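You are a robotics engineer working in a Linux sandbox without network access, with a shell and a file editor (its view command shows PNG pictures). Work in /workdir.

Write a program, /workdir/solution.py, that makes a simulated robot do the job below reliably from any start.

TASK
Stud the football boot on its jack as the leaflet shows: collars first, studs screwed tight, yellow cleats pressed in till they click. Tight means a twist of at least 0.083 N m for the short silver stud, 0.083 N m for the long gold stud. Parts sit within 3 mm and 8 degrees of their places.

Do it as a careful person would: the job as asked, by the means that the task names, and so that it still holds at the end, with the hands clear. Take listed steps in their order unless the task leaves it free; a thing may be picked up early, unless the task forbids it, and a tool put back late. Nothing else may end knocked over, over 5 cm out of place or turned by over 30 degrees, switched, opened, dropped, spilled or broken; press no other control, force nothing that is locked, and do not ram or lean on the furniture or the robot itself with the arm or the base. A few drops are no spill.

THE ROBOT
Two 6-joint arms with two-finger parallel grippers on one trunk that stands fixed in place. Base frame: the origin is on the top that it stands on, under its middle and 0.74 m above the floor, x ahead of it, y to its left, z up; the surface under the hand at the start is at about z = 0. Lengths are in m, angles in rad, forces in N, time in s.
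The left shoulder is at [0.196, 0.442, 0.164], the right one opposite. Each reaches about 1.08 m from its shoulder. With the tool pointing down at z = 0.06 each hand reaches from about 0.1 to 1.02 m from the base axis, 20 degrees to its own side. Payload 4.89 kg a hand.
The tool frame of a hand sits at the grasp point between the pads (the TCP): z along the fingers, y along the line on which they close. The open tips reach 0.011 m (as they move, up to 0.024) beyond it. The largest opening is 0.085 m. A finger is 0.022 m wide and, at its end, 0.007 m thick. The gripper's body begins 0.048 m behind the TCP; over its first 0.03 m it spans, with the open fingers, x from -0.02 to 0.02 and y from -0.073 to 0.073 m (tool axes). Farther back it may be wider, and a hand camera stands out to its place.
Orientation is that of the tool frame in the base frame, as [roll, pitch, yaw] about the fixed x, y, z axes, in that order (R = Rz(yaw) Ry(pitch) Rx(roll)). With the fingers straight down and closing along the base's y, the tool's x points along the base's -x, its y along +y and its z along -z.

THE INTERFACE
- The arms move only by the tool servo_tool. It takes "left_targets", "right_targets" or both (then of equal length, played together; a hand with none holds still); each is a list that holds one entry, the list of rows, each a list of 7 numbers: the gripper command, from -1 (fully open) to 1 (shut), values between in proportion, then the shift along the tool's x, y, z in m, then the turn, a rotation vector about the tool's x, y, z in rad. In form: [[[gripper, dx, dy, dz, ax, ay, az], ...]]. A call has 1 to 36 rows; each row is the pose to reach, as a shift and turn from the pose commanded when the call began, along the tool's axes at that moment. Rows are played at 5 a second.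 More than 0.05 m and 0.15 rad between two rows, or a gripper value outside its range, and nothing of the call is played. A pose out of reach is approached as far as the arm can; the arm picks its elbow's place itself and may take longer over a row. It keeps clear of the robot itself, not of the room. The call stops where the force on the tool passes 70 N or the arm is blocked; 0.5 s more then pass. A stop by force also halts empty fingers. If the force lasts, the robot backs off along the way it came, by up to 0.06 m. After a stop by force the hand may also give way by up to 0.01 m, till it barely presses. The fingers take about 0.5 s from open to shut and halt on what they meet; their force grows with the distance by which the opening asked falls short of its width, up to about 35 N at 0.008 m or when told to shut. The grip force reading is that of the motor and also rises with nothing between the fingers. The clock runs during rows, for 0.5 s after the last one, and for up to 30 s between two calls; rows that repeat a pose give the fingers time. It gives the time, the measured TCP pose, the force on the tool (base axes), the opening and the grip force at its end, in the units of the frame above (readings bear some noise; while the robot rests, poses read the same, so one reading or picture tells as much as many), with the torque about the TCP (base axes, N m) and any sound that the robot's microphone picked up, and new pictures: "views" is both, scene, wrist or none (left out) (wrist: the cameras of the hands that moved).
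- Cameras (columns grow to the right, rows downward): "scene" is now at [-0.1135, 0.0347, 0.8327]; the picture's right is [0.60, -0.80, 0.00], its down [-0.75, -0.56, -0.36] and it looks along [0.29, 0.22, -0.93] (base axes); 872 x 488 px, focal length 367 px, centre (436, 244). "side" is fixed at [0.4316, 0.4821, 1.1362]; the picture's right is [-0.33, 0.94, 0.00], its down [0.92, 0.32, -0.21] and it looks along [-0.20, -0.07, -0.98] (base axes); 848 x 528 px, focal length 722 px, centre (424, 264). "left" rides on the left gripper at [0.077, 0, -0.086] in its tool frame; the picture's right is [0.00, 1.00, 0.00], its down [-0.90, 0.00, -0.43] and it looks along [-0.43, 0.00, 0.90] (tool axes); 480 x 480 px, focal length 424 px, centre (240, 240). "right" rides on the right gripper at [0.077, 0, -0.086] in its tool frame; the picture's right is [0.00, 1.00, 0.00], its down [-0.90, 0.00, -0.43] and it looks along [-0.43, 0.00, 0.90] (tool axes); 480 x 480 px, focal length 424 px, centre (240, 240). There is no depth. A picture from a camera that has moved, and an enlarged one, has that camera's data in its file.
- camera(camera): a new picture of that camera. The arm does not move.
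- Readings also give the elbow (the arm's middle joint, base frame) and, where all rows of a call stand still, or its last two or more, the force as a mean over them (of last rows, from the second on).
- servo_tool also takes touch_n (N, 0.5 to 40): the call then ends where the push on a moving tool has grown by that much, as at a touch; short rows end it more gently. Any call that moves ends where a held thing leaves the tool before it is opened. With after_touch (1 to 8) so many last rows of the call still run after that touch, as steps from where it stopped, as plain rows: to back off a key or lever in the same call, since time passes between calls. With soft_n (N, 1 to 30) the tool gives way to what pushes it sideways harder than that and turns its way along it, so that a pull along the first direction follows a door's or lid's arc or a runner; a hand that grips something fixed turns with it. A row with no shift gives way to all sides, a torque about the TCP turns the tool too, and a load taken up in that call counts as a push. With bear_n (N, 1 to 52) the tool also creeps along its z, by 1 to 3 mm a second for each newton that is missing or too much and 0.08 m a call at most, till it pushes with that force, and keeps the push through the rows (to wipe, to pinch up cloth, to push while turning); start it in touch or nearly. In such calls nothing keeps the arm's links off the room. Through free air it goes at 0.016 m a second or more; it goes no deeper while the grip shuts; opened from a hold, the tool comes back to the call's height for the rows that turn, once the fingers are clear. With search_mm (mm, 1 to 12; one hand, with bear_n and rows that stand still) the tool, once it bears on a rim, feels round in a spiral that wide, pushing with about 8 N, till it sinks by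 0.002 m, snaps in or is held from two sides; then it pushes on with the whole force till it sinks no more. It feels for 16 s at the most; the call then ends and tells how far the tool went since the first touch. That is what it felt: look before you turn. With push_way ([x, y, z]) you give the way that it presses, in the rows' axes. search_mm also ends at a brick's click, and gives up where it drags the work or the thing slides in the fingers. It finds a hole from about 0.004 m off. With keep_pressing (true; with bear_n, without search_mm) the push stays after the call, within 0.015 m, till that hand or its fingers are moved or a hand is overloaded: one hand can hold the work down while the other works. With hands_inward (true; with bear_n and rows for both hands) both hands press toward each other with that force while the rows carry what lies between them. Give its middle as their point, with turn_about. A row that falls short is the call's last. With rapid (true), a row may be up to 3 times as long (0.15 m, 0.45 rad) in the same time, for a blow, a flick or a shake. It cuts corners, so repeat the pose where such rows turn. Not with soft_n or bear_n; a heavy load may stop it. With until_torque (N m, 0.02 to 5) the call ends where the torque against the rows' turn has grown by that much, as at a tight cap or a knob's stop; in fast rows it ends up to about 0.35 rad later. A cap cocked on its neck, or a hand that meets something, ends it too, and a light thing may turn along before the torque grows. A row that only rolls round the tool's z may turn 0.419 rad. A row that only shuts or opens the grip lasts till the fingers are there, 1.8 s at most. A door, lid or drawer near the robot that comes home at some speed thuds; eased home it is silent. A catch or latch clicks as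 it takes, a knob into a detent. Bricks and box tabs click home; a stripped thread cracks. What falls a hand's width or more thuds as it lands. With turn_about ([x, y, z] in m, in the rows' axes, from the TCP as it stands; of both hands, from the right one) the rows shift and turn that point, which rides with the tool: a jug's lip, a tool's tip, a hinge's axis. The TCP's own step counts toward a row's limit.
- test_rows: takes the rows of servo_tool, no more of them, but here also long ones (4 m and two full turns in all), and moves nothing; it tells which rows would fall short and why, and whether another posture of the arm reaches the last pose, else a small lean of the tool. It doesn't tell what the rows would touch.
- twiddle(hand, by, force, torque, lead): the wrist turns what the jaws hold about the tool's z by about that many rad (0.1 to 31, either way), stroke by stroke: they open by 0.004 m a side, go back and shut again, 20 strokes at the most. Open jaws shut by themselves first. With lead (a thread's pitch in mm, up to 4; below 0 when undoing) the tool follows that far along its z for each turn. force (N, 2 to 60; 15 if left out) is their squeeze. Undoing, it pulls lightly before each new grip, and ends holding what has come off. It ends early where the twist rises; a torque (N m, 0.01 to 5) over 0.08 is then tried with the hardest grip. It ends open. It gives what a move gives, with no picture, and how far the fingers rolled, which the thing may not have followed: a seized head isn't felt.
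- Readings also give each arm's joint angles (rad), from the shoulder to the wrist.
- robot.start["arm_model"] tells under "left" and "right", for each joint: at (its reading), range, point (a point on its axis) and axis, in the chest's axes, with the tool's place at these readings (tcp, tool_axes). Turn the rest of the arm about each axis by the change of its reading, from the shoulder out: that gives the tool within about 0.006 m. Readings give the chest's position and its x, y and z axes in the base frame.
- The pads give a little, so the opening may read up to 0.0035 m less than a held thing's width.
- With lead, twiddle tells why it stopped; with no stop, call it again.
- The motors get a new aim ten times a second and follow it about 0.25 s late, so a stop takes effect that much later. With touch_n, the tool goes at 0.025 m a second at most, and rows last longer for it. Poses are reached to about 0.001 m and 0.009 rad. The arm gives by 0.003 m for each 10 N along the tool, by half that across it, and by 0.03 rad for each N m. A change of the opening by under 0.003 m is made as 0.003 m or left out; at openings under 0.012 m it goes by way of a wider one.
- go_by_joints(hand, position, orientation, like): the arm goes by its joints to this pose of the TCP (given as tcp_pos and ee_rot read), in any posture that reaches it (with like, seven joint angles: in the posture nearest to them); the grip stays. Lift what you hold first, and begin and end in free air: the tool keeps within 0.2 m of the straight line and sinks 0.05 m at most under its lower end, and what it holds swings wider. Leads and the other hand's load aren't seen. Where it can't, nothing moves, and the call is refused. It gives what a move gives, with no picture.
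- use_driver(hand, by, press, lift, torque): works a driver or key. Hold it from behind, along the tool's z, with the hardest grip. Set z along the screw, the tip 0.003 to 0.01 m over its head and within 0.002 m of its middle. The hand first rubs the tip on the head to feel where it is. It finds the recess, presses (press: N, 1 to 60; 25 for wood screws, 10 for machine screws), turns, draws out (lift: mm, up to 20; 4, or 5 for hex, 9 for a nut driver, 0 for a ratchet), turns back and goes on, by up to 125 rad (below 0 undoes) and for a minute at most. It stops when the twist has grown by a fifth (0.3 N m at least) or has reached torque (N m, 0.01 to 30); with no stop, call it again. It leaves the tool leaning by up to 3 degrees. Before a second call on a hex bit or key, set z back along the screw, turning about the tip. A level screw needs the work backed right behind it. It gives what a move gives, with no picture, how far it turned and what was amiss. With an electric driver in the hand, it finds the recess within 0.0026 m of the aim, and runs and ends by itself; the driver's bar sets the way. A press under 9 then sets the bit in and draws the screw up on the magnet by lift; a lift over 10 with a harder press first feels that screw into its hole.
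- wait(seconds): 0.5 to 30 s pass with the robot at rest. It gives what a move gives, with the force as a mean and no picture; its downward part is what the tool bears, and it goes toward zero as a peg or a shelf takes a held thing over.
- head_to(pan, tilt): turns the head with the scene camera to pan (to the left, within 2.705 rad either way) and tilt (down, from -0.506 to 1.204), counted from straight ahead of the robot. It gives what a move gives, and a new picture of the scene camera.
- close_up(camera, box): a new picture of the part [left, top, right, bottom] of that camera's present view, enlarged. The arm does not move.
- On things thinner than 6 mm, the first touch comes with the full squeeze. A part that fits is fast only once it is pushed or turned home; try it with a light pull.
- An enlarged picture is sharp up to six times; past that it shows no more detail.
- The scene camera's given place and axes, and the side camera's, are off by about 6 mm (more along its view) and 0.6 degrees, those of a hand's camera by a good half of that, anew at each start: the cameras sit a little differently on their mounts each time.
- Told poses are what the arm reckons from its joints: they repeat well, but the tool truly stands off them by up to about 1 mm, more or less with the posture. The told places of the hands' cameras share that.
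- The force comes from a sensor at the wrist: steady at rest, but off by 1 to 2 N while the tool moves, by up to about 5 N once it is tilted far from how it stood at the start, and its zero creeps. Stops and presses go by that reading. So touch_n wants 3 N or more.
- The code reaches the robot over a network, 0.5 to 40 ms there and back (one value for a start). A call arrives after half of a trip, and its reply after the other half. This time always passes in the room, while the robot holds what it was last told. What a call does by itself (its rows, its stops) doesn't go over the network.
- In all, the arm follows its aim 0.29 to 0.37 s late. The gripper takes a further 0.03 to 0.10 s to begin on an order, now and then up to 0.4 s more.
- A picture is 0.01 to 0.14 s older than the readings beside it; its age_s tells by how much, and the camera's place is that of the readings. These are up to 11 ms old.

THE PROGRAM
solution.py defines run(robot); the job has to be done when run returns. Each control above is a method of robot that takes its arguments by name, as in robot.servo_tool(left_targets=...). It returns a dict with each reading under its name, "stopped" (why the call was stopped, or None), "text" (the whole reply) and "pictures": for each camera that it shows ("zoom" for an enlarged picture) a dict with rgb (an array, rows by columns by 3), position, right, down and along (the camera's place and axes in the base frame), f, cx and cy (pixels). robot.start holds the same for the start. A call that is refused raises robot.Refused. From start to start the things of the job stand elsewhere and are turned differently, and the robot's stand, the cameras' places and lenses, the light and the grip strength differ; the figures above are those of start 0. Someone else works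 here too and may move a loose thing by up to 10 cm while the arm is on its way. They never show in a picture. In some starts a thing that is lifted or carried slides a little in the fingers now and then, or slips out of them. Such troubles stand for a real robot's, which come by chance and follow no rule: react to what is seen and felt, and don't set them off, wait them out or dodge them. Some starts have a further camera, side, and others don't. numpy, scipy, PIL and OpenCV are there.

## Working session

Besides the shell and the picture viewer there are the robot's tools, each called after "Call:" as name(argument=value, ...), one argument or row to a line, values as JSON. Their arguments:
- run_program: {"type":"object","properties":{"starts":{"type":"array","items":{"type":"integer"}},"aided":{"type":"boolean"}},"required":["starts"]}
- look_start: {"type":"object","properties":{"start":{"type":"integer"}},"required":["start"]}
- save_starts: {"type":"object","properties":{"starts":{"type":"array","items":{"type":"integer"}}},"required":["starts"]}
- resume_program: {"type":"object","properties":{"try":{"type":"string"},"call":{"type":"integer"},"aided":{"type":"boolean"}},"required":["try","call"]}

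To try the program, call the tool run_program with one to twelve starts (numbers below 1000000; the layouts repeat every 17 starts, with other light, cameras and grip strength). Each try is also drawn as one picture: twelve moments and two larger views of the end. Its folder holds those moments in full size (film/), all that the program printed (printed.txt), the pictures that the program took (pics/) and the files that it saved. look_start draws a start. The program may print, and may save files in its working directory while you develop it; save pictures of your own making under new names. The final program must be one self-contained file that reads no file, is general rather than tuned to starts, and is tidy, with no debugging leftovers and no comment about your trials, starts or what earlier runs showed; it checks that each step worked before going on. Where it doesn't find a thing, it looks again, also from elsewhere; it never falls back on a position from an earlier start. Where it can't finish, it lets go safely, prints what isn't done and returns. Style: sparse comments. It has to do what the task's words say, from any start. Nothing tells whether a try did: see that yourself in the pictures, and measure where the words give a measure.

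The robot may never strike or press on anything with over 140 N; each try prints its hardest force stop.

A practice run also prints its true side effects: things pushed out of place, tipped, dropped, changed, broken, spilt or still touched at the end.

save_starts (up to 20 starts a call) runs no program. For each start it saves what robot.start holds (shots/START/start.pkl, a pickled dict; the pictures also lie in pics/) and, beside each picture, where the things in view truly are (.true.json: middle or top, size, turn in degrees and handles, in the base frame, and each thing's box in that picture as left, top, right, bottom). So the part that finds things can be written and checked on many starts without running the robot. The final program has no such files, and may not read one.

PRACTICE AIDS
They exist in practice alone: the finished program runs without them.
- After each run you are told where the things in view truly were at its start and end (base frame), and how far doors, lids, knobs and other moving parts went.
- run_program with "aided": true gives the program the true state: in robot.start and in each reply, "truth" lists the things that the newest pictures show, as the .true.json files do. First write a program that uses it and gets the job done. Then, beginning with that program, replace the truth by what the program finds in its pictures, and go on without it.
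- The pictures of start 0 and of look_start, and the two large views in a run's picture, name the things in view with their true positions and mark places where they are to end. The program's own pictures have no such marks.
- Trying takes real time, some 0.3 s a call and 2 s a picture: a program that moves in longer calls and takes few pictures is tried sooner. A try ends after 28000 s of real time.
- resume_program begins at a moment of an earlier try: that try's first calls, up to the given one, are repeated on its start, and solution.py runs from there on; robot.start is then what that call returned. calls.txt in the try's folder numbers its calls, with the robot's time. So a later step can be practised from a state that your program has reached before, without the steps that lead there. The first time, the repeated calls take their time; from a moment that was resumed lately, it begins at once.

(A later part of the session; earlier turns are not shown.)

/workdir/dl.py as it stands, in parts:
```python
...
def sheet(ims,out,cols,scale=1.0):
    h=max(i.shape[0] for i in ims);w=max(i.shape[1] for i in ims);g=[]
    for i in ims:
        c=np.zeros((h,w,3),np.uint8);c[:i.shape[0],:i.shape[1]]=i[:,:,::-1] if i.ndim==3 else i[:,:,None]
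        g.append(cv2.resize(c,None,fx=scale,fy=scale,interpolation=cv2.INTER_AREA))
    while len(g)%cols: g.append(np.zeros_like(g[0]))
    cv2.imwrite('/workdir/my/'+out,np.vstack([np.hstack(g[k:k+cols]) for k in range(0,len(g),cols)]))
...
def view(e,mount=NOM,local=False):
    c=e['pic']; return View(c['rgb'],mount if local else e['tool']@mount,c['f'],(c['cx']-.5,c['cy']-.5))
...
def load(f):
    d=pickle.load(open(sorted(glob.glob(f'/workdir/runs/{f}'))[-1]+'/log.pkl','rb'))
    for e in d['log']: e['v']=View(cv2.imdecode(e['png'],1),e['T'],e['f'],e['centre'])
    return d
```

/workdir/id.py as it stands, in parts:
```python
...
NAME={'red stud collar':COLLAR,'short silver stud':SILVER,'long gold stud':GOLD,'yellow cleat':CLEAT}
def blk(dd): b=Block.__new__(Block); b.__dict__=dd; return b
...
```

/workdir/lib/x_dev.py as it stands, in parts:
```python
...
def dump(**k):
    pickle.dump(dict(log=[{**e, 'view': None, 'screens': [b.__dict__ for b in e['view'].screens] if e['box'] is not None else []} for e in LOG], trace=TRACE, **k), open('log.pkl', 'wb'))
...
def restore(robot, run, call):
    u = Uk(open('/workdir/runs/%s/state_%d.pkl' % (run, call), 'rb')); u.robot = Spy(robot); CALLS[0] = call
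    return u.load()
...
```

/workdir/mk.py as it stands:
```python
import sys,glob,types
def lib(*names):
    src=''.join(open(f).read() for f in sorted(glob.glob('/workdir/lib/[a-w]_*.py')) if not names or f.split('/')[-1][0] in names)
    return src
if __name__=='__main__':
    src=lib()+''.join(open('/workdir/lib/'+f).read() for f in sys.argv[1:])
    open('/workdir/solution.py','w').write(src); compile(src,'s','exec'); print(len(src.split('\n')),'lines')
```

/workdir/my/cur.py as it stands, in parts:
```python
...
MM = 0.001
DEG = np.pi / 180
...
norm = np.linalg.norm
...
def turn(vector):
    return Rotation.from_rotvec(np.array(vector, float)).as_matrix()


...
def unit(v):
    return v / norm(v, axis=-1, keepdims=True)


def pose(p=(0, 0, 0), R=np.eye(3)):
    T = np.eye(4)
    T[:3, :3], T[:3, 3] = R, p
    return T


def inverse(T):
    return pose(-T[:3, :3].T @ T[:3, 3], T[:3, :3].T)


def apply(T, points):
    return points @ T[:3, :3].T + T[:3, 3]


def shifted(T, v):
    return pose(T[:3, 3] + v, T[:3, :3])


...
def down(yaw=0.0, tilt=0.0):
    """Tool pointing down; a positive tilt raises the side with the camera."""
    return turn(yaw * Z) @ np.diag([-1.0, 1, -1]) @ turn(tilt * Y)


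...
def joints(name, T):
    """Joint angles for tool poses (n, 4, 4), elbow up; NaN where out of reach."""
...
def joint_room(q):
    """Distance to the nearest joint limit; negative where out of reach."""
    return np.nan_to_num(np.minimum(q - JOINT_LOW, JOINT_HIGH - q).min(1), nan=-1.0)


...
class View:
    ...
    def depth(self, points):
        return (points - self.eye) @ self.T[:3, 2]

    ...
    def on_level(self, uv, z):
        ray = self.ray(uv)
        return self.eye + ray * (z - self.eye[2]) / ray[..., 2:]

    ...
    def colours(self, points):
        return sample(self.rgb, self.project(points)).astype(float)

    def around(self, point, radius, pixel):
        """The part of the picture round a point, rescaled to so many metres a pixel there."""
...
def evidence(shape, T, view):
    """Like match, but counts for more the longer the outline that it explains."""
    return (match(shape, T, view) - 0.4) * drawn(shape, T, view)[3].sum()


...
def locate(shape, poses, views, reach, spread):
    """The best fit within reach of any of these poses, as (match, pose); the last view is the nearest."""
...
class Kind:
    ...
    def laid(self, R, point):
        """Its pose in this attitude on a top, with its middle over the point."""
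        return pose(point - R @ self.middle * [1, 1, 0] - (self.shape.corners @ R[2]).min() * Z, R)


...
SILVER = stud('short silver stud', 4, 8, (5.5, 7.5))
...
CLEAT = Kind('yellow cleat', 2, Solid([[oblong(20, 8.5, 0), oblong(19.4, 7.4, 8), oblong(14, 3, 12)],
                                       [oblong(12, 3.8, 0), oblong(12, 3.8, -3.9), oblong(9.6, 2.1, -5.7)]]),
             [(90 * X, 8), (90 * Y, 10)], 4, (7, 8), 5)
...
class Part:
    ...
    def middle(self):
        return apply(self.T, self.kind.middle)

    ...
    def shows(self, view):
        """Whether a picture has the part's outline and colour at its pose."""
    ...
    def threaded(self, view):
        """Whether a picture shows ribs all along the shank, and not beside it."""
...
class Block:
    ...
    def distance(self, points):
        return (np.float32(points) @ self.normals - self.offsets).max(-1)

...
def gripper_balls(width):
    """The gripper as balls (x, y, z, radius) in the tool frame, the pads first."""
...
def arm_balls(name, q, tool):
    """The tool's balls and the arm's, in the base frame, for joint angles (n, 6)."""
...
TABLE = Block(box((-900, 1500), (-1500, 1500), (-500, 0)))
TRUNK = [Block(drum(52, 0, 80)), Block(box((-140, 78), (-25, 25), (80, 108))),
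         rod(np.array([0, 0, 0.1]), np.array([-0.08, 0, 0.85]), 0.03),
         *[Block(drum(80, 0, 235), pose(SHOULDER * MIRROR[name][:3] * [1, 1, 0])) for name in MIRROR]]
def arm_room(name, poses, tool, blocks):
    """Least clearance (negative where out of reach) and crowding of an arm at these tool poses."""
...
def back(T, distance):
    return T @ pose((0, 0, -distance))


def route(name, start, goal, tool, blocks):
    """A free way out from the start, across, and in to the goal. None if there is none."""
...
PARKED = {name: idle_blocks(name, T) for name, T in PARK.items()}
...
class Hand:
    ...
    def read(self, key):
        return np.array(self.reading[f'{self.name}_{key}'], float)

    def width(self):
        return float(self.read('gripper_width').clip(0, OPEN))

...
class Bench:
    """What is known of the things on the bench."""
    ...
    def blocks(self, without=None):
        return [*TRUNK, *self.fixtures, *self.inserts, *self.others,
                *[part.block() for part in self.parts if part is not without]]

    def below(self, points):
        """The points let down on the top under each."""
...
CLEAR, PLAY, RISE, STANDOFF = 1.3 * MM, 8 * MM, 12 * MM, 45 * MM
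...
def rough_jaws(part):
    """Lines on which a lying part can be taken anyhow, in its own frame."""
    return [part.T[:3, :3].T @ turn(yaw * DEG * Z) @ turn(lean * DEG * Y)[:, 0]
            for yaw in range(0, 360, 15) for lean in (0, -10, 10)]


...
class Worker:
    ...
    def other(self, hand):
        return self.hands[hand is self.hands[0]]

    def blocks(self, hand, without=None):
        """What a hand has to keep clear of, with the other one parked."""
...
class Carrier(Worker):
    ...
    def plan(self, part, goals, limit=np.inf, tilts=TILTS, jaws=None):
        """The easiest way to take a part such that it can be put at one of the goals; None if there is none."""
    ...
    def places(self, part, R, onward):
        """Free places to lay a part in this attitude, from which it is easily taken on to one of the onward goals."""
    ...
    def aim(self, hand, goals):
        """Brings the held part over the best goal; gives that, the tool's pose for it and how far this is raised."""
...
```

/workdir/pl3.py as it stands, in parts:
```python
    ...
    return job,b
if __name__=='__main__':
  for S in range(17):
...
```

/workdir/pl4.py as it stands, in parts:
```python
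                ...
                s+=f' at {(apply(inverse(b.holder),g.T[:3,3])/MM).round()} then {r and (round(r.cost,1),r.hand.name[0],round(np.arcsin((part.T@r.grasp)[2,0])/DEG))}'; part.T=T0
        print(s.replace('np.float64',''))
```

```bash
cd /workdir && grep -v STATE runs/020_start14/notes.txt | cut -c1-150 | tail -n +15; echo; grep -E "TROUBLE|---|put" runs/020_start4/notes.txt | cut -c1-150
```

```text
109 --- long gold stud [202.7,168.9,6.4] direct
112 recheck long go 0.82 [0.3,2.6,-0.] 1.38
116 pick left cost 4.42 tilt 60.45 w 15.00 8.40 [0.7,-1.8,-1.7]
118 TROUBLE the fingers shut on nothing
118 --- short silver stud [85.6,-192.2,6.5] direct
122 recheck short s 0.64 [0.5,-0.4,0.] 1.00
126 pick right cost 4.73 tilt 55.34 w 15.00 14.70 [0.2,-2.3,5.6]
131 hold 0.81 [0.1,0.2,0.3] [-3.,-0.6,-5.5] 14.70
131 seat 0.96 [2.1,-0.7,0.3]
133 put lift 7.49 True [0.2,0.1,2.4] [0.8,0.3,0.6] tilt -34.41 [236.1,-90.8,16.3]
136 recheck short s 0.27 [5.1,-6.5,-0.] 33.32
136 TROUBLE a short silver stud is not where it should be
213 found short s [335.4,125.6,124.5] lean 87.81 False
213 --- short silver stud [335.4,125.6,124.5] direct
216 recheck short s 0.49 [5.3,1.,0.] 6.37
220 pick left cost 4.97 tilt 47.67 w 15.00 8.10 [0.7,0.1,1.9]
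222 TROUBLE the fingers shut on nothing
222 --- long gold stud [203.,171.5,6.5] direct
224 recheck long go 0.17 [-2.9,6.,0.] 1.07
224 TROUBLE a long gold stud is not where it should be
297 found long go [208.,258.6,6.4] lean 91.09 False
297 --- short silver stud [340.8,126.5,124.5] direct
300 recheck short s 0.48 [0.4,0.2,0.] 1.49
304 pick left cost 7.04 tilt 48.80 w 15.00 6.90 [0.5,-0.4,1.4]
306 TROUBLE the fingers shut on nothing
306 --- yellow cleat [371.6,140.3,4.2] relay
306 TROUBLE a yellow cleat is out of reach
306 --- yellow cleat [371.6,140.3,4.2] relay
306 TROUBLE a yellow cleat is out of reach
306 --- yellow cleat [371.6,140.3,4.2] relay
306 TROUBLE a yellow cleat is out of reach
306 --- yellow cleat [371.6,140.3,4.2] relay
306 TROUBLE a yellow cleat is out of reach
306 --- yellow cleat [371.6,140.3,4.2] relay
306 TROUBLE a yellow cleat is out of reach

103 --- yellow cleat [470.3,-33.1,4.3] relay
115 put lift 0.00 False [-0.1,0.2,-0.5] [-1.1,-0.4,0.5] tilt 34.24 [415.4,-208.8,20.3]
119 --- yellow cleat [416.4,-211.7,20.3] direct
133 put lift 3.09 False [0.3,-0.2,-0.5] [-1.2,-0.4,-0.5] tilt -22.96 [455.,-214.6,15.7]
136 --- short silver stud [308.6,-42.5,6.5] relay
149 put lift 0.96 False [0.4,0.1,-0.1] [-0.4,0.1,0.] tilt 0.88 [373.1,-168.4,22.7]
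153 --- short silver stud [374.3,-166.8,22.5] direct
167 put lift 4.77 True [0.3,-0.5,3.7] [1.6,0.5,2.1] tilt -23.94 [394.2,-188.4,17.5]
170 TROUBLE a short silver stud is not where it should be
175 --- short silver stud [242.8,53.3,6.5] relay
187 put lift 0.00 False [-0.,-0.1,-0.2] [-0.3,0.,0.6] tilt -0.18 [329.6,-254.5,22.6]
191 --- short silver stud [330.1,-255.1,22.5] direct
205 put lift 5.42 False [0.,-0.6,0.1] [1.5,0.3,1.1] tilt -24.02 [334.8,-238.9,16.7]
208 --- long gold stud [189.5,81.9,6.5] relay
219 put lift 0.00 False [-0.4,-0.1,-0.4] [-0.1,0.7,0.4] tilt -0.66 [244.9,-128.3,6.5]
223 --- long gold stud [245.,-124.7,6.4] direct
237 put lift 3.74 False [-0.3,-0.5,0.3] [-2.3,-0.5,-0.5] tilt -28.95 [334.6,-139.1,15.1]
240 --- short silver stud [255.4,-210.8,6.5] relay
251 put lift 0.00 False [0.,0.1,-0.3] [0.4,0.,0.6] tilt 3.74 [458.9,-254.6,22.5]
255 --- short silver stud [458.9,-255.4,22.5] direct
269 put lift 5.43 False [-0.6,0.1,-0.3] [1.4,0.8,1.9] tilt -23.88 [335.1,-190.1,15.4]
272 --- yellow cleat [583.9,-266.9,4.2] relay
284 put lift 0.00 False [-0.3,0.4,0.] [-0.1,0.7,0.4] tilt 0.44 [458.2,-251.9,20.3]
288 --- yellow cleat [458.3,-254.1,20.2] direct
302 put lift 3.12 True [-0.2,-0.8,0.4] [-0.9,-0.5,-0.1] tilt -23.51 [455.,-163.3,14.5]
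305 --- long gold stud [530.1,-225.8,6.5] relay
317 put lift 0.00 False [-0.1,0.,-0.3] [0.3,0.4,0.] tilt -0.14 [414.9,-252.2,22.7]
321 --- long gold stud [416.3,-255.,22.4] direct
334 put lift 3.29 True [0.5,0.3,5.9] [2.6,0.2,1.2] tilt -24.96 [394.5,-139.7,16.4]
337 TROUBLE a long gold stud is not where it should be
339 --- short silver stud [551.4,-177.,6.5] relay
351 put lift 0.00 True [-0.,0.5,0.3] [-0.4,0.,0.8] tilt 6.00 [245.4,-39.9,7.]
355 --- short silver stud [245.8,-39.1,6.5] direct
369 put lift 6.83 True [1.,0.4,2.6] [-1.1,-1.3,-0.1] tilt -28.99 [395.3,-240.9,16.9]
372 TROUBLE a short silver stud is not where it should be
382 --- short silver stud [412.2,-206.4,22.5] relay
393 put lift 0.00 True [0.2,0.7,-0.6] [-0.8,-0.6,0.3] tilt -5.96 [372.6,-254.6,22.9]
397 --- short silver stud [373.5,-253.8,22.5] direct
410 put lift 5.20 True [1.1,-0.,11.6] [2.,0.4,2.1] tilt -24.22 [394.,-238.7,17.4]
413 --- long gold stud [412.5,-138.7,22.5] relay
424 put lift 0.00 True [-0.3,-0.3,0.] [-1.9,-0.6,0.] tilt 20.21 [413.4,-253.5,22.5]
428 --- long gold stud [415.6,-255.3,22.5] direct
441 put lift 2.09 True [0.,0.,7.6] [2.4,0.2,0.8] tilt -24.74 [394.9,-189.6,16.]
444 --- short silver stud [352.4,-385.6,6.5] relay
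447 TROUBLE a short silver stud is not where it should be
457 --- short silver stud [352.3,-388.2,6.5] relay
466 TROUBLE the fingers met something
466 --- short silver stud [356.8,-388.4,6.5] relay
466 TROUBLE a short silver stud is out of reach
466 --- short silver stud [356.8,-388.4,6.5] relay
466 TROUBLE a short silver stud is out of reach
466 --- short silver stud [356.8,-388.4,6.5] relay
466 TROUBLE a short silver stud is out of reach
466 --- short silver stud [356.8,-388.4,6.5] relay
466 TROUBLE a short silver stud is out of reach
466 --- short silver stud [356.8,-388.4,6.5] relay
466 TROUBLE a short silver stud is out of reach
```

```bash
cd /workdir && cat > zs.py <<'EOF'
from dl import *
import sys
def shots(run,calls,out='a.png',cols=4,scale=.7):
    d=load(run); ims=[]
    for c in calls:
        e=min(d['log'],key=lambda e:abs(e['call']-c)); im=e['v'].rgb.copy(); cv2.putText(im,str(e['call']),(5,25),0,.8,(255,255,0),2); ims.append(im)
    return ims
if __name__=='__main__':
    ims=[]
    for a in sys.argv[1:]:
        r,c=a.split(':'); ims+=shots(r,map(int,c.split(',')))
    sheet(ims,'a.png',min(len(ims),5),.62 if len(ims)>4 else .8)
EOF
python3 zs.py 020_start0:177,237,242,352 020_start14:136,138,216,224 020_start4:167,447
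```

```text
(no output)
```

View /workdir/my/a.png

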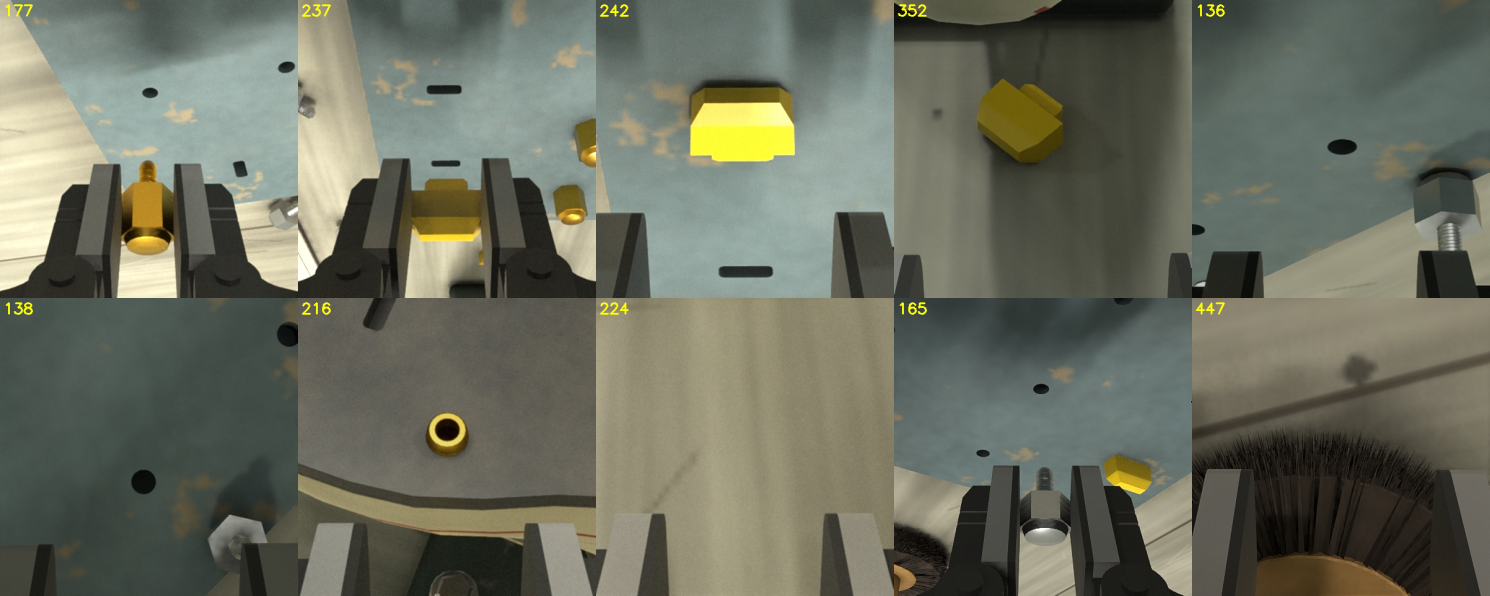

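```bash
cd /workdir && cat > off.py <<'EOF'
import sys,pickle,time,mk
open('/workdir/my/cur.py','w').write(mk.lib()+open('/workdir/lib/x_dev.py').read())
sys.path.insert(0,'/workdir/my')
import cur
from cur import *
cur.note=lambda *a:None
class NoRobot:
    start={}; Refused=KeyError
def state(run,call): return restore(NoRobot(),run,call)
def names(job,hand):
    b=job.bench; N={id(TABLE):'table'}
    for n,L in (('trunk',TRUNK),('fix',b.fixtures),('other',b.others),('parked',PARKED[job.other(hand).name])):
        for i,x in enumerate(L): N[id(x)]=f'{n}{i}'
    return N
def why(job,hand,T,opening,part=None):
    N=names(job,hand); tool=gripper_balls(opening); q=joints(hand.name,[T])
    if joint_room(q)[0]<0: return 'joint '+str(q[0].round(1))
    B=arm_balls(hand.name,q,tool)[0]; out=[]
    for k in job.blocks(hand,part):
        d=k.distance(B[:,:3])-B[:,3]
        if d.min()<.0035: out.append('%s:b%d:%.0f'%(N.get(id(k),'part'),d.argmin(),d.min()/MM))
    own=arm_room(hand.name,[T],tool,[])[0][0]
    return ' '.join(out)+(' own%.0f'%(own/MM) if own<.004 else '')
EOF
cat > t1.py <<'EOF'
from off import *
job=state('020_start0',352); b=job.bench; part=[p for p in b.parts if p.kind is CLEAT and not p.seat][0]
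print(b.boot[:2,3],apply(inverse(b.boot),part.middle())/MM)
goals=job.places(part,part.T[:3,:3],job.goals(b.stands,part)); p=job.plan(part,goals) or job.plan(part,goals,jaws=rough_jaws(part))
T=back(part.T@p.grasp,STANDOFF); h=p.hand; print(h.name,p.cost,T,h.aim,[x.aim[:3,3] for x in job.hands])
for d in (0,.04,.09,.15): print(d,[why(job,h,shifted(back(T,d),z*Z),.03) for z in (0,.05,.1,.2)])
print('start',why(job,h,h.aim,.03))
job=state('020_start14',306); b=job.bench; part=[p for p in b.parts if p.kind is CLEAT and not p.seat and p.middle()[1]>.1][0]
print(b.boot[:2,3],b.holder[:2,3],apply(inverse(b.boot),part.middle())/MM,part.T, [ (o.low.round(2),o.high.round(2)) for o in b.others])
for yaw in range(0,360,30):
    print(yaw,[ (h.name[0],t,why(job,h,pose(part.middle()+.003*Z,down(yaw*DEG,t*DEG))@pose((0,0,-.022)),.028,part)) for h in job.hands[:1] for t in (25,45,60)])
EOF
python3 t1.py
```

```text
[0.3541 0.21  ] [ 10.6088 -78.984    4.265 ]
left 8.716151846231645 [[ 0.433   0.5     0.75    0.3151]
 [ 0.25   -0.866   0.433   0.1022]
 [ 0.866  -0.     -0.5     0.0455]
 [ 0.      0.      0.      1.    ]] [[-0.      1.     -0.      0.3697]
 [ 0.5     0.      0.866   0.0093]
 [ 0.866  -0.     -0.5     0.1105]
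 [ 0.      0.      0.      1.    ]] [array([ 0.36, -0.7 ,  0.52]), array([0.3697, 0.0093, 0.1105])]
0 ['', 'fix14:b5:-12 fix15:b24:-12', '', '']
0.04 ['', '', '', '']
0.09 ['trunk2:b98:-22 own-9', 'trunk2:b98:-18 own-9', 'trunk2:b98:-15 own-9', 'trunk2:b98:-8 own-9']
0.15 ['trunk2:b98:-63 own-18', 'trunk2:b98:-60 own-18', 'trunk2:b98:-56 own-18', 'trunk2:b98:-46 own-18']
start 
[0.305  0.1599] [ 0.2941 -0.0901] [ 66.4848 -19.8603   4.2364] [[ 0.256  -0.0042 -0.9667  0.3746]
 [-0.9667 -0.0009 -0.256   0.1411]
 [ 0.0003  1.     -0.0043  0.0043]
 [ 0.      0.      0.      1.    ]] [(array([ 0.43, -0.58, -0.  ]), array([ 0.63, -0.36,  0.27])), (array([ 0.44, -0.07, -0.  ]), array([0.64, 0.37, 0.27])), (array([ 0.64, -1.5 ,  0.  ]), array([0.94, 1.5 , 1.5 ])), (array([ 0.25, -0.36, -0.  ]), array([ 0.35, -0.25,  0.05])), (array([ 0.34, -0.46, -0.  ]), array([ 0.39, -0.42,  0.07]))]
0 [('r', 25, 'table:b0:1 part:b85:-6'), ('r', 45, 'table:b0:-2 other1:b100:-66 other2:b96:-0'), ('r', 60, 'table:b0:-3 other1:b101:-86 other2:b96:-54')]
30 [('r', 25, 'table:b0:1 fix22:b16:-2 part:b85:-7'), ('r', 45, 'table:b0:-2 fix22:b16:1 other1:b96:-47 other2:b96:3'), ('r', 60, 'table:b0:-3 fix22:b16:2 other1:b100:-104 other2:b96:-47')]
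60 [('r', 25, 'table:b0:1 fix17:b51:-3 fix22:b40:-4 part:b85:-4'), ('r', 45, 'table:b0:-2 fix22:b40:-5 other1:b96:-3'), ('r', 60, 'joint [ 0.9  1.4  0.2  0.6  1.7 -0.1]')]
90 [('r', 25, 'table:b0:1 fix16:b49:-20 fix17:b51:-9 fix20:b41:-3 fix22:b8:-6'), ('r', 45, 'table:b0:-2 fix16:b48:-5 fix17:b51:-30 fix20:b41:-0 fix22:b12:-6 fix23:b48:2'), ('r', 60, 'table:b0:-3 fix16:b47:3 fix17:b51:-24 fix20:b41:2 fix21:b57:3 fix22:b42:-6 fix23:b49:-12 parked0:b98:3')]
120 [('r', 25, 'table:b0:1 fix15:b47:-11 fix16:b56:-29 fix17:b57:-24 fix20:b42:-5 fix22:b8:-7 part:b80:-2'), ('r', 45, 'table:b0:-2 fix15:b46:2 fix16:b49:-31 fix17:b87:-50 fix20:b43:-5 fix22:b8:-7 fix23:b59:-7 part:b88:-20 part:b87:-30 parked0:b100:-55 parked1:b100:-45'), ('r', 60, 'table:b0:-3 fix16:b49:-18 fix17:b87:-59 fix20:b42:-4 fix21:b79:2 fix22:b9:-9 fix23:b84:-13 part:b88:-2 part:b86:-9 parked0:b100:-84 parked1:b100:-74 own-6')]
150 [('r', 25, 'table:b0:1 fix15:b51:-40 fix16:b84:-23 fix17:b79:-24 fix20:b10:-0 fix22:b40:-4 part:b56:2 part:b60:-1'), ('r', 45, 'table:b0:-2 fix15:b51:-29 fix16:b56:-34 fix17:b87:-50 fix20:b43:-5 fix22:b40:-5 fix23:b81:-5 part:b88:-8 part:b85:2 parked0:b100:-43 parked1:b100:-36'), ('r', 60, 'table:b0:-3 fix15:b96:-14 fix16:b56:-29 fix17:b78:-38 fix20:b43:-10 fix22:b9:-8 fix23:b84:-11 part:b96:-1 part:b96:-18 parked0:b100:-62 parked1:b100:-52 own-2')]
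180 [('r', 25, 'table:b0:1 fix15:b56:-39 fix16:b78:-26 fix17:b78:-9 fix22:b9:1 part:b87:-5 part:b87:-15 part:b87:-14'), ('r', 45, 'table:b0:-2 fix14:b96:-6 fix15:b56:-47 fix16:b87:-41 fix17:b73:-30 fix20:b11:1 fix22:b9:-1 fix23:b70:2 part:b87:-23 part:b85:-6'), ('r', 60, 'table:b0:-3 trunk1:b98:-12 fix14:b96:-4 fix15:b56:-28 fix16:b78:-30 fix17:b73:-24 fix18:b57:-1 fix20:b11:-5 fix22:b10:-4 fix23:b71:-11 part:b86:-8 part:b85:2 part:b85:3')]
210 [('r', 25, 'table:b0:1 fix15:b57:-40 fix16:b78:-25 fix17:b73:-3 fix22:b62:-4 part:b58:-1 part:b87:-5 part:b87:0 part:b87:-21 part:b87:-20'), ('r', 45, 'table:b0:-2 fix14:b88:-18 fix15:b87:-50 fix16:b72:-30 fix20:b31:2 fix22:b62:-5 part:b88:-26 part:b60:1 part:b87:-10 part:b86:-0 part:b85:-8'), ('r', 60, 'table:b96:-6 fix0:b96:-22 fix14:b87:-17 fix15:b87:-34 fix16:b71:-15 fix20:b31:-2 fix22:b29:-8 part:b86:-2 part:b85:-4 part:b85:-3')]
240 [('r', 25, 'table:b0:1 fix14:b58:-18 fix15:b78:-41 fix16:b69:-12 fix20:b30:0 fix22:b28:-7 part:b87:-20 part:b82:-6 part:b82:-9'), ('r', 45, 'table:b0:-2 fix14:b87:-47 fix15:b78:-40 fix16:b68:1 fix20:b30:-6 fix22:b28:-7 part:b87:-2 part:b87:-20 part:b85:-4'), ('r', 60, 'table:b96:-8 fix0:b98:-24 fix14:b87:-35 fix15:b86:-20 fix20:b65:-10 fix22:b29:-9 part:b86:-12')]
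270 [('r', 25, 'table:b0:1 fix14:b83:1 fix15:b73:-40 fix20:b62:-5 fix22:b28:-6 part:b87:1'), ('r', 45, 'table:b0:-2 fix14:b78:-9 fix15:b73:-17 fix20:b64:-6 fix22:b28:-6'), ('r', 60, 'table:b0:-3 fix0:b98:-4 fix14:b78:0 fix15:b78:1 fix20:b65:-7 fix22:b64:-6')]
300 [('r', 25, 'table:b0:1 fix15:b73:-16 fix20:b63:-4 fix22:b62:-4'), ('r', 45, 'table:b0:-2 fix20:b63:-3 fix22:b62:-5'), ('r', 60, 'table:b0:-3 fix20:b63:-1 fix22:b64:-4 other1:b100:-31')]
330 [('r', 25, 'table:b0:1 fix20:b25:3 fix22:b36:-2 part:b85:2'), ('r', 45, 'table:b0:-2 fix22:b36:1 other1:b100:-44'), ('r', 60, 'table:b0:-3 fix22:b36:2 other1:b100:-103')]
```

```bash
cd /workdir && cat > t1.py <<'EOF'
from off import *
job=state('020_start0',352); b=job.bench; part=[p for p in b.parts if p.kind is CLEAT and not p.seat][0]
goals=job.places(part,part.T[:3,:3],job.goals(b.stands,part)); p=job.plan(part,goals) or job.plan(part,goals,jaws=rough_jaws(part))
T=back(part.T@p.grasp,STANDOFF); h=p.hand
print(h.width(),p.width,joints(h.name,[h.aim,T]))
for w in (h.width(),p.width+PLAY):
  print(route(h.name,h.aim,T,gripper_balls(w),job.blocks(h)) is not None, arm_room(h.name,[h.aim,T],gripper_balls(w),job.blocks(h))[0])
for d in (0.02,.04,.06): print(d,[(round(arm_room(h.name,[shifted(back(T,d),z*Z)],gripper_balls(.03),job.blocks(h))[0][0]/MM)) for z in (0,.02,.05,.1,.2,.3)])
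for d in (0,.04,.09): print(d,[(round(arm_room(h.name,[shifted(back(h.aim,d),z*Z)],gripper_balls(.03),job.blocks(h))[0][0]/MM),why(job,h,shifted(back(h.aim,d),z*Z),.03)) for z in (0,.02,.05,.1,.2,.3)])
EOF
python3 t1.py
```

```text
0.0289 0.021160575924085608 [[ 0.9131  0.6948  1.3478  1.1021  2.1287 -0.3685]
 [ 1.0806  0.4568  2.3731  2.7722  2.617  -1.5041]]
False [0.03   0.0166]
False [0.03   0.0166]
0.02 [10, 10, 3, 10, 10, 10]
0.04 [4, 4, 4, 4, 4, 4]
0.06 [-2, -2, -2, -2, -2, -2]
0 [(30, ''), (30, ''), (30, ''), (30, ''), (24, ''), (0, ' own-0')]
0.04 [(30, ''), (30, ''), (30, ''), (30, ''), (15, ''), (-14, ' own-14')]
0.09 [(30, ''), (30, ''), (30, ''), (25, ''), (-1, ' own-1'), (-1000, 'joint [ 1.   nan  nan  nan  2.1 -0.3]')]
```

```bash
cd /workdir && cat > t2.py <<'EOF'
from id import *
import os
out=[]
for run in sys.argv[2:]:
    d=load(run); S=int(run.split('start')[1]); F=pickle.load(open('my/fix.pkl','rb')); b=Bench(F[S,'H'],F[S,'T'],F[S,'B'])
    for e in d['log']:
        v=e['v']
        if e['box'] is None or e['truth'] is None: continue
        p=v.on_level((240,240),.006); p=b.below(p)
        for z in (.124,.022,.006):
            p=v.on_level((240,240),z)
            if abs(b.below(p)[2]+.006-z)<.002: break
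        if not .2<v.depth(p)<.45 or abs(240*v.depth(p)/v.f-.035)>.01: continue
        v.screens=[blk(x) for x in e['screens']]
        T=[x for x in e['truth'] if x['name'] in NAME and norm(np.array(x['centre'])-p)<.016]
        lab=(T[0]['name'][:6],T[0]['tilt']) if T else None
        if lab and lab[0]!='short ': continue
        q,P=locate(SILVER.shape,[SILVER.laid(R,b.below(p)) for R in SILVER.rests],[v],.011,[2*MM,2*MM,0,.02,.02,.1])
        out.append((run,e['call'],lab,q,P,v))
pickle.dump(out,open(sys.argv[1],'wb'))
EOF
(python3 t2.py my/s1.pkl 020_start0 020_start4 & python3 t2.py my/s2.pkl 020_start14; wait)
cat > t3.py <<'EOF'
from id import *
D=pickle.load(open('my/s1.pkl','rb'))+pickle.load(open('my/s2.pkl','rb'))
if not __import__('os').path.exists('my/s3.pkl'):
    F=pickle.load(open('my/fix.pkl','rb')); E=[]
    for s,v,p,k,_ in pickle.load(open('my/id.pkl','rb')):
        if k is None or k.name==SILVER.name:
            b=Bench(F[s,'H'],F[s,'T'],F[s,'B']); q,P=locate(SILVER.shape,[SILVER.laid(R,b.below(p)) for R in SILVER.rests],[v],.011,[2*MM,2*MM,0,.02,.02,.1]); E.append((s,0,k and ('short ',90),q,P,v))
    pickle.dump(E,open('my/s3.pkl','wb'))
D+=pickle.load(open('my/s3.pkl','rb'))
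def four(T,view):
    axis=T[:3,2]; side=unit(np.cross(axis,view.eye-T[:3,3])); s=np.arange(-9,-1.25,.1)
    P=T[:3,3]+(s[:,None]*axis+2*np.cross(side,axis)+np.linspace(-1.2,1.2,5)[:,None,None]*side)*MM
    g=np.log(view.colours(P).mean(-1)+20); f=g-ndimage.gaussian_filter1d(g,5)
    per=np.arange(.5,1.6,.05); A=abs(f@np.exp(2j*np.pi*s[:,None]/per)).mean(0)/len(s)*2
    return per[A.argmax()],A.max(),A.max()/f.std()/1.414
for r in sorted(D,key=lambda r:(r[2] is None,-r[3])):
    run,c,lab,q,P,v=r; p=Part(SILVER,P)
    if lab or (q>.43 and p.shows(v)): print(run,c,lab,'%.2f'%q,int(p.shows(v)),int(p.threaded(v)),'%.2f %.3f %.2f'%four(P,v))
print(len(D))
EOF
python3 t3.py
```

```text
020_start4 103 ('short ', 90) 0.76 1 1 0.80 0.141 0.72
020_start4 255 ('short ', 90) 0.76 1 1 0.85 0.073 0.49
020_start4 191 ('short ', 90) 0.71 1 1 0.80 0.137 0.70
0 0 ('short ', 90) 0.70 1 1 0.80 0.066 0.66
020_start0 258 ('short ', 90) 0.69 1 1 0.80 0.055 0.49
020_start4 153 ('short ', 90) 0.69 1 1 0.80 0.114 0.73
0 0 ('short ', 90) 0.69 1 1 0.80 0.062 0.55
020_start14 84 ('short ', 90) 0.68 1 1 1.40 0.052 0.48
020_start4 355 ('short ', 90) 0.68 1 1 0.80 0.187 0.73
020_start0 320 ('short ', 90) 0.67 1 1 0.80 0.075 0.62
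020_start0 289 ('short ', 90) 0.67 1 1 1.50 0.065 0.56
9 0 ('short ', 90) 0.67 1 1 0.80 0.141 0.67
12 0 ('short ', 90) 0.67 1 1 0.80 0.075 0.61
020_start4 397 ('short ', 90) 0.66 1 1 0.80 0.164 0.79
020_start0 87 ('short ', 90) 0.65 1 1 0.80 0.068 0.62
0 0 ('short ', 90) 0.65 1 1 0.80 0.075 0.57
020_start4 175 ('short ', 90) 0.65 1 1 1.15 0.048 0.42
14 0 ('short ', 90) 0.65 1 1 1.45 0.041 0.49
020_start0 96 ('short ', 90) 0.64 1 1 0.80 0.034 0.48
020_start4 88 ('short ', 90) 0.64 1 1 0.80 0.128 0.70
020_start0 85 ('short ', 90) 0.64 1 1 0.80 0.081 0.62
0 0 ('short ', 90) 0.64 1 1 0.80 0.049 0.46
020_start14 109 ('short ', 90) 0.63 1 1 1.40 0.042 0.50
020_start4 377 ('short ', 90) 0.63 1 0 1.35 0.089 0.39
14 0 ('short ', 90) 0.63 1 1 0.80 0.049 0.52
020_start14 98 ('short ', 90) 0.62 1 1 0.85 0.038 0.40
9 0 ('short ', 90) 0.62 1 1 0.80 0.122 0.67
020_start0 108 ('short ', 90) 0.62 1 1 1.15 0.053 0.54
020_start14 83 ('short ', 90) 0.62 1 1 1.15 0.047 0.50
12 0 ('short ', 90) 0.62 1 1 1.20 0.057 0.45
020_start4 83 ('short ', 90) 0.61 1 1 0.80 0.070 0.52
9 0 ('short ', 90) 0.60 1 1 0.80 0.143 0.61
020_start4 85 ('short ', 90) 0.59 1 1 0.80 0.094 0.59
14 0 ('short ', 90) 0.55 1 1 1.45 0.053 0.46
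020_start4 172 ('short ', 90) 0.45 0 0 1.25 0.007 0.31
020_start14 141 ('short ', 180) 0.45 0 0 1.45 0.014 0.20
0 0 None 0.72 1 0 1.10 0.041 0.28
0 0 None 0.68 1 0 1.40 0.052 0.37
12 0 None 0.67 1 0 1.40 0.038 0.35
0 0 None 0.66 1 0 1.55 0.047 0.38
020_start0 100 None 0.65 1 0 1.55 0.046 0.41
9 0 None 0.65 1 0 1.05 0.076 0.38
020_start14 100 None 0.65 1 0 1.30 0.035 0.32
9 0 None 0.63 1 0 1.15 0.054 0.42
020_start4 79 None 0.63 1 0 1.15 0.051 0.37
9 0 None 0.63 1 0 1.05 0.056 0.35
14 0 None 0.62 1 0 1.10 0.048 0.43
0 0 None 0.61 1 0 1.35 0.015 0.36
9 0 None 0.61 1 0 1.15 0.030 0.36
020_start0 102 None 0.61 1 0 1.55 0.025 0.34
020_start4 449 None 0.60 1 0 1.45 0.017 0.35
12 0 None 0.60 1 0 1.15 0.040 0.39
020_start4 452 None 0.60 1 0 1.45 0.063 0.46
020_start14 103 None 0.60 1 0 1.30 0.028 0.31
020_start0 98 None 0.60 1 0 1.50 0.067 0.48
020_start0 104 None 0.60 1 0 1.35 0.029 0.37
020_start0 106 None 0.59 1 0 1.55 0.029 0.34
14 0 None 0.59 1 0 1.35 0.026 0.35
12 0 None 0.58 1 0 1.35 0.031 0.37
020_start14 88 None 0.58 1 0 1.55 0.039 0.42
14 0 None 0.57 1 0 1.55 0.039 0.41
020_start14 105 None 0.57 1 0 1.35 0.057 0.53
020_start14 107 None 0.57 1 0 1.50 0.048 0.44
12 0 None 0.54 1 0 1.50 0.069 0.53
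020_start14 232 None 0.52 1 0 1.05 0.006 0.36
14 0 None 0.52 1 0 1.55 0.059 0.41
020_start14 89 None 0.52 1 0 1.50 0.023 0.44
020_start14 231 None 0.51 1 0 1.55 0.026 0.38
0 0 None 0.50 1 0 1.15 0.050 0.37
9 0 None 0.50 1 0 1.45 0.045 0.38
9 0 None 0.50 1 0 1.30 0.041 0.39
020_start14 294 None 0.49 1 0 1.55 0.045 0.38
020_start4 454 None 0.49 1 0 1.55 0.031 0.33
020_start4 96 None 0.49 1 0 1.55 0.039 0.32
020_start4 95 None 0.49 1 0 1.55 0.042 0.34
020_start4 457 None 0.48 1 1 1.00 0.106 0.42
9 0 None 0.48 1 0 1.55 0.046 0.35
020_start14 96 None 0.48 1 0 1.55 0.045 0.39
020_start14 94 None 0.47 1 0 1.55 0.049 0.37
020_start4 381 None 0.47 1 0 0.85 0.003 0.30
020_start14 213 None 0.47 1 1 1.45 0.104 0.35
9 0 None 0.47 1 0 1.55 0.047 0.36
020_start4 406 None 0.46 1 0 1.55 0.061 0.35
020_start4 382 None 0.46 1 1 0.90 0.096 0.42
020_start14 92 None 0.46 1 0 1.55 0.038 0.37
020_start0 94 None 0.46 1 0 1.50 0.043 0.37
9 0 None 0.45 1 0 1.20 0.006 0.40
130
```

```bash
cd /workdir && cat > t3.py <<'EOF'
from id import *
D=pickle.load(open('my/s1.pkl','rb'))+pickle.load(open('my/s2.pkl','rb'))+pickle.load(open('my/s3.pkl','rb'))
F=pickle.load(open('my/fix.pkl','rb')); res=[]
for run,c,lab,q,P,v in D:
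    S=int(str(run).split('start')[-1]); b=Bench(F[S,'H'],F[S,'T'],F[S,'B']); p=b.below(apply(P,SILVER.middle))
    h,T=locate(SILVER.shape,[SILVER.laid(turn(a*DEG*Z)@turn(np.pi*X),p) for a in range(0,60,10)],[v],.011,[2*MM,2*MM,0,.02,.02,.1])
    part=Part(SILVER,T); inside=min(k.distance(apply(T,4*MM*Z)[None])[0] for k in b.fixtures+b.inserts)
    res.append((round(h,2),run,c,lab,round(q,2),round(inside/MM),int(part.threaded(v)),round(evidence(SILVER.shape,T,v.around(p,.035,.3*MM)),1),round(evidence(SILVER.shape,P,v.around(p,.035,.3*MM)),1)))
for r in sorted(res,key=lambda r:-r[0])[:14]: print(*r)
print([r for r in res if r[3] and r[3][1]==180])
EOF
python3 t3.py | sed 's/np.float64//g'; python3 zs.py 020_start14:141 020_start4:377,172
```

```text
0.95 020_start4 374 None 0.36 7 0 70.5 -8.5
0.95 020_start4 377 ('short ', 90) 0.63 7 0 70.7 26.9
0.93 020_start14 141 ('short ', 180) 0.45 7 0 52.9 7.8
0.73 020_start4 406 None 0.46 7 0 55.6 10.8
0.64 0 0 None 0.66 -1 0 34.6 37.9
0.62 9 0 None 0.63 -1 0 21.1 28.0
0.61 0 0 None 0.72 -1 0 19.7 45.6
0.61 9 0 None 0.61 -1 0 29.4 26.6
0.6 020_start14 103 None 0.6 -1 0 19.9 24.9
0.6 020_start14 105 None 0.57 -1 0 28.8 23.8
0.6 020_start14 294 None 0.49 -1 0 26.4 8.2
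0.6 0 0 None 0.61 -1 0 27.7 25.8
0.6 12 0 None 0.67 -1 0 19.1 35.9
0.6 14 0 ('short ', 90) 0.63 56 0 25.8 42.4
[((0.93), '020_start14', 141, ('short ', 180), (0.45), 7, 0, (52.9), (7.8))]
```

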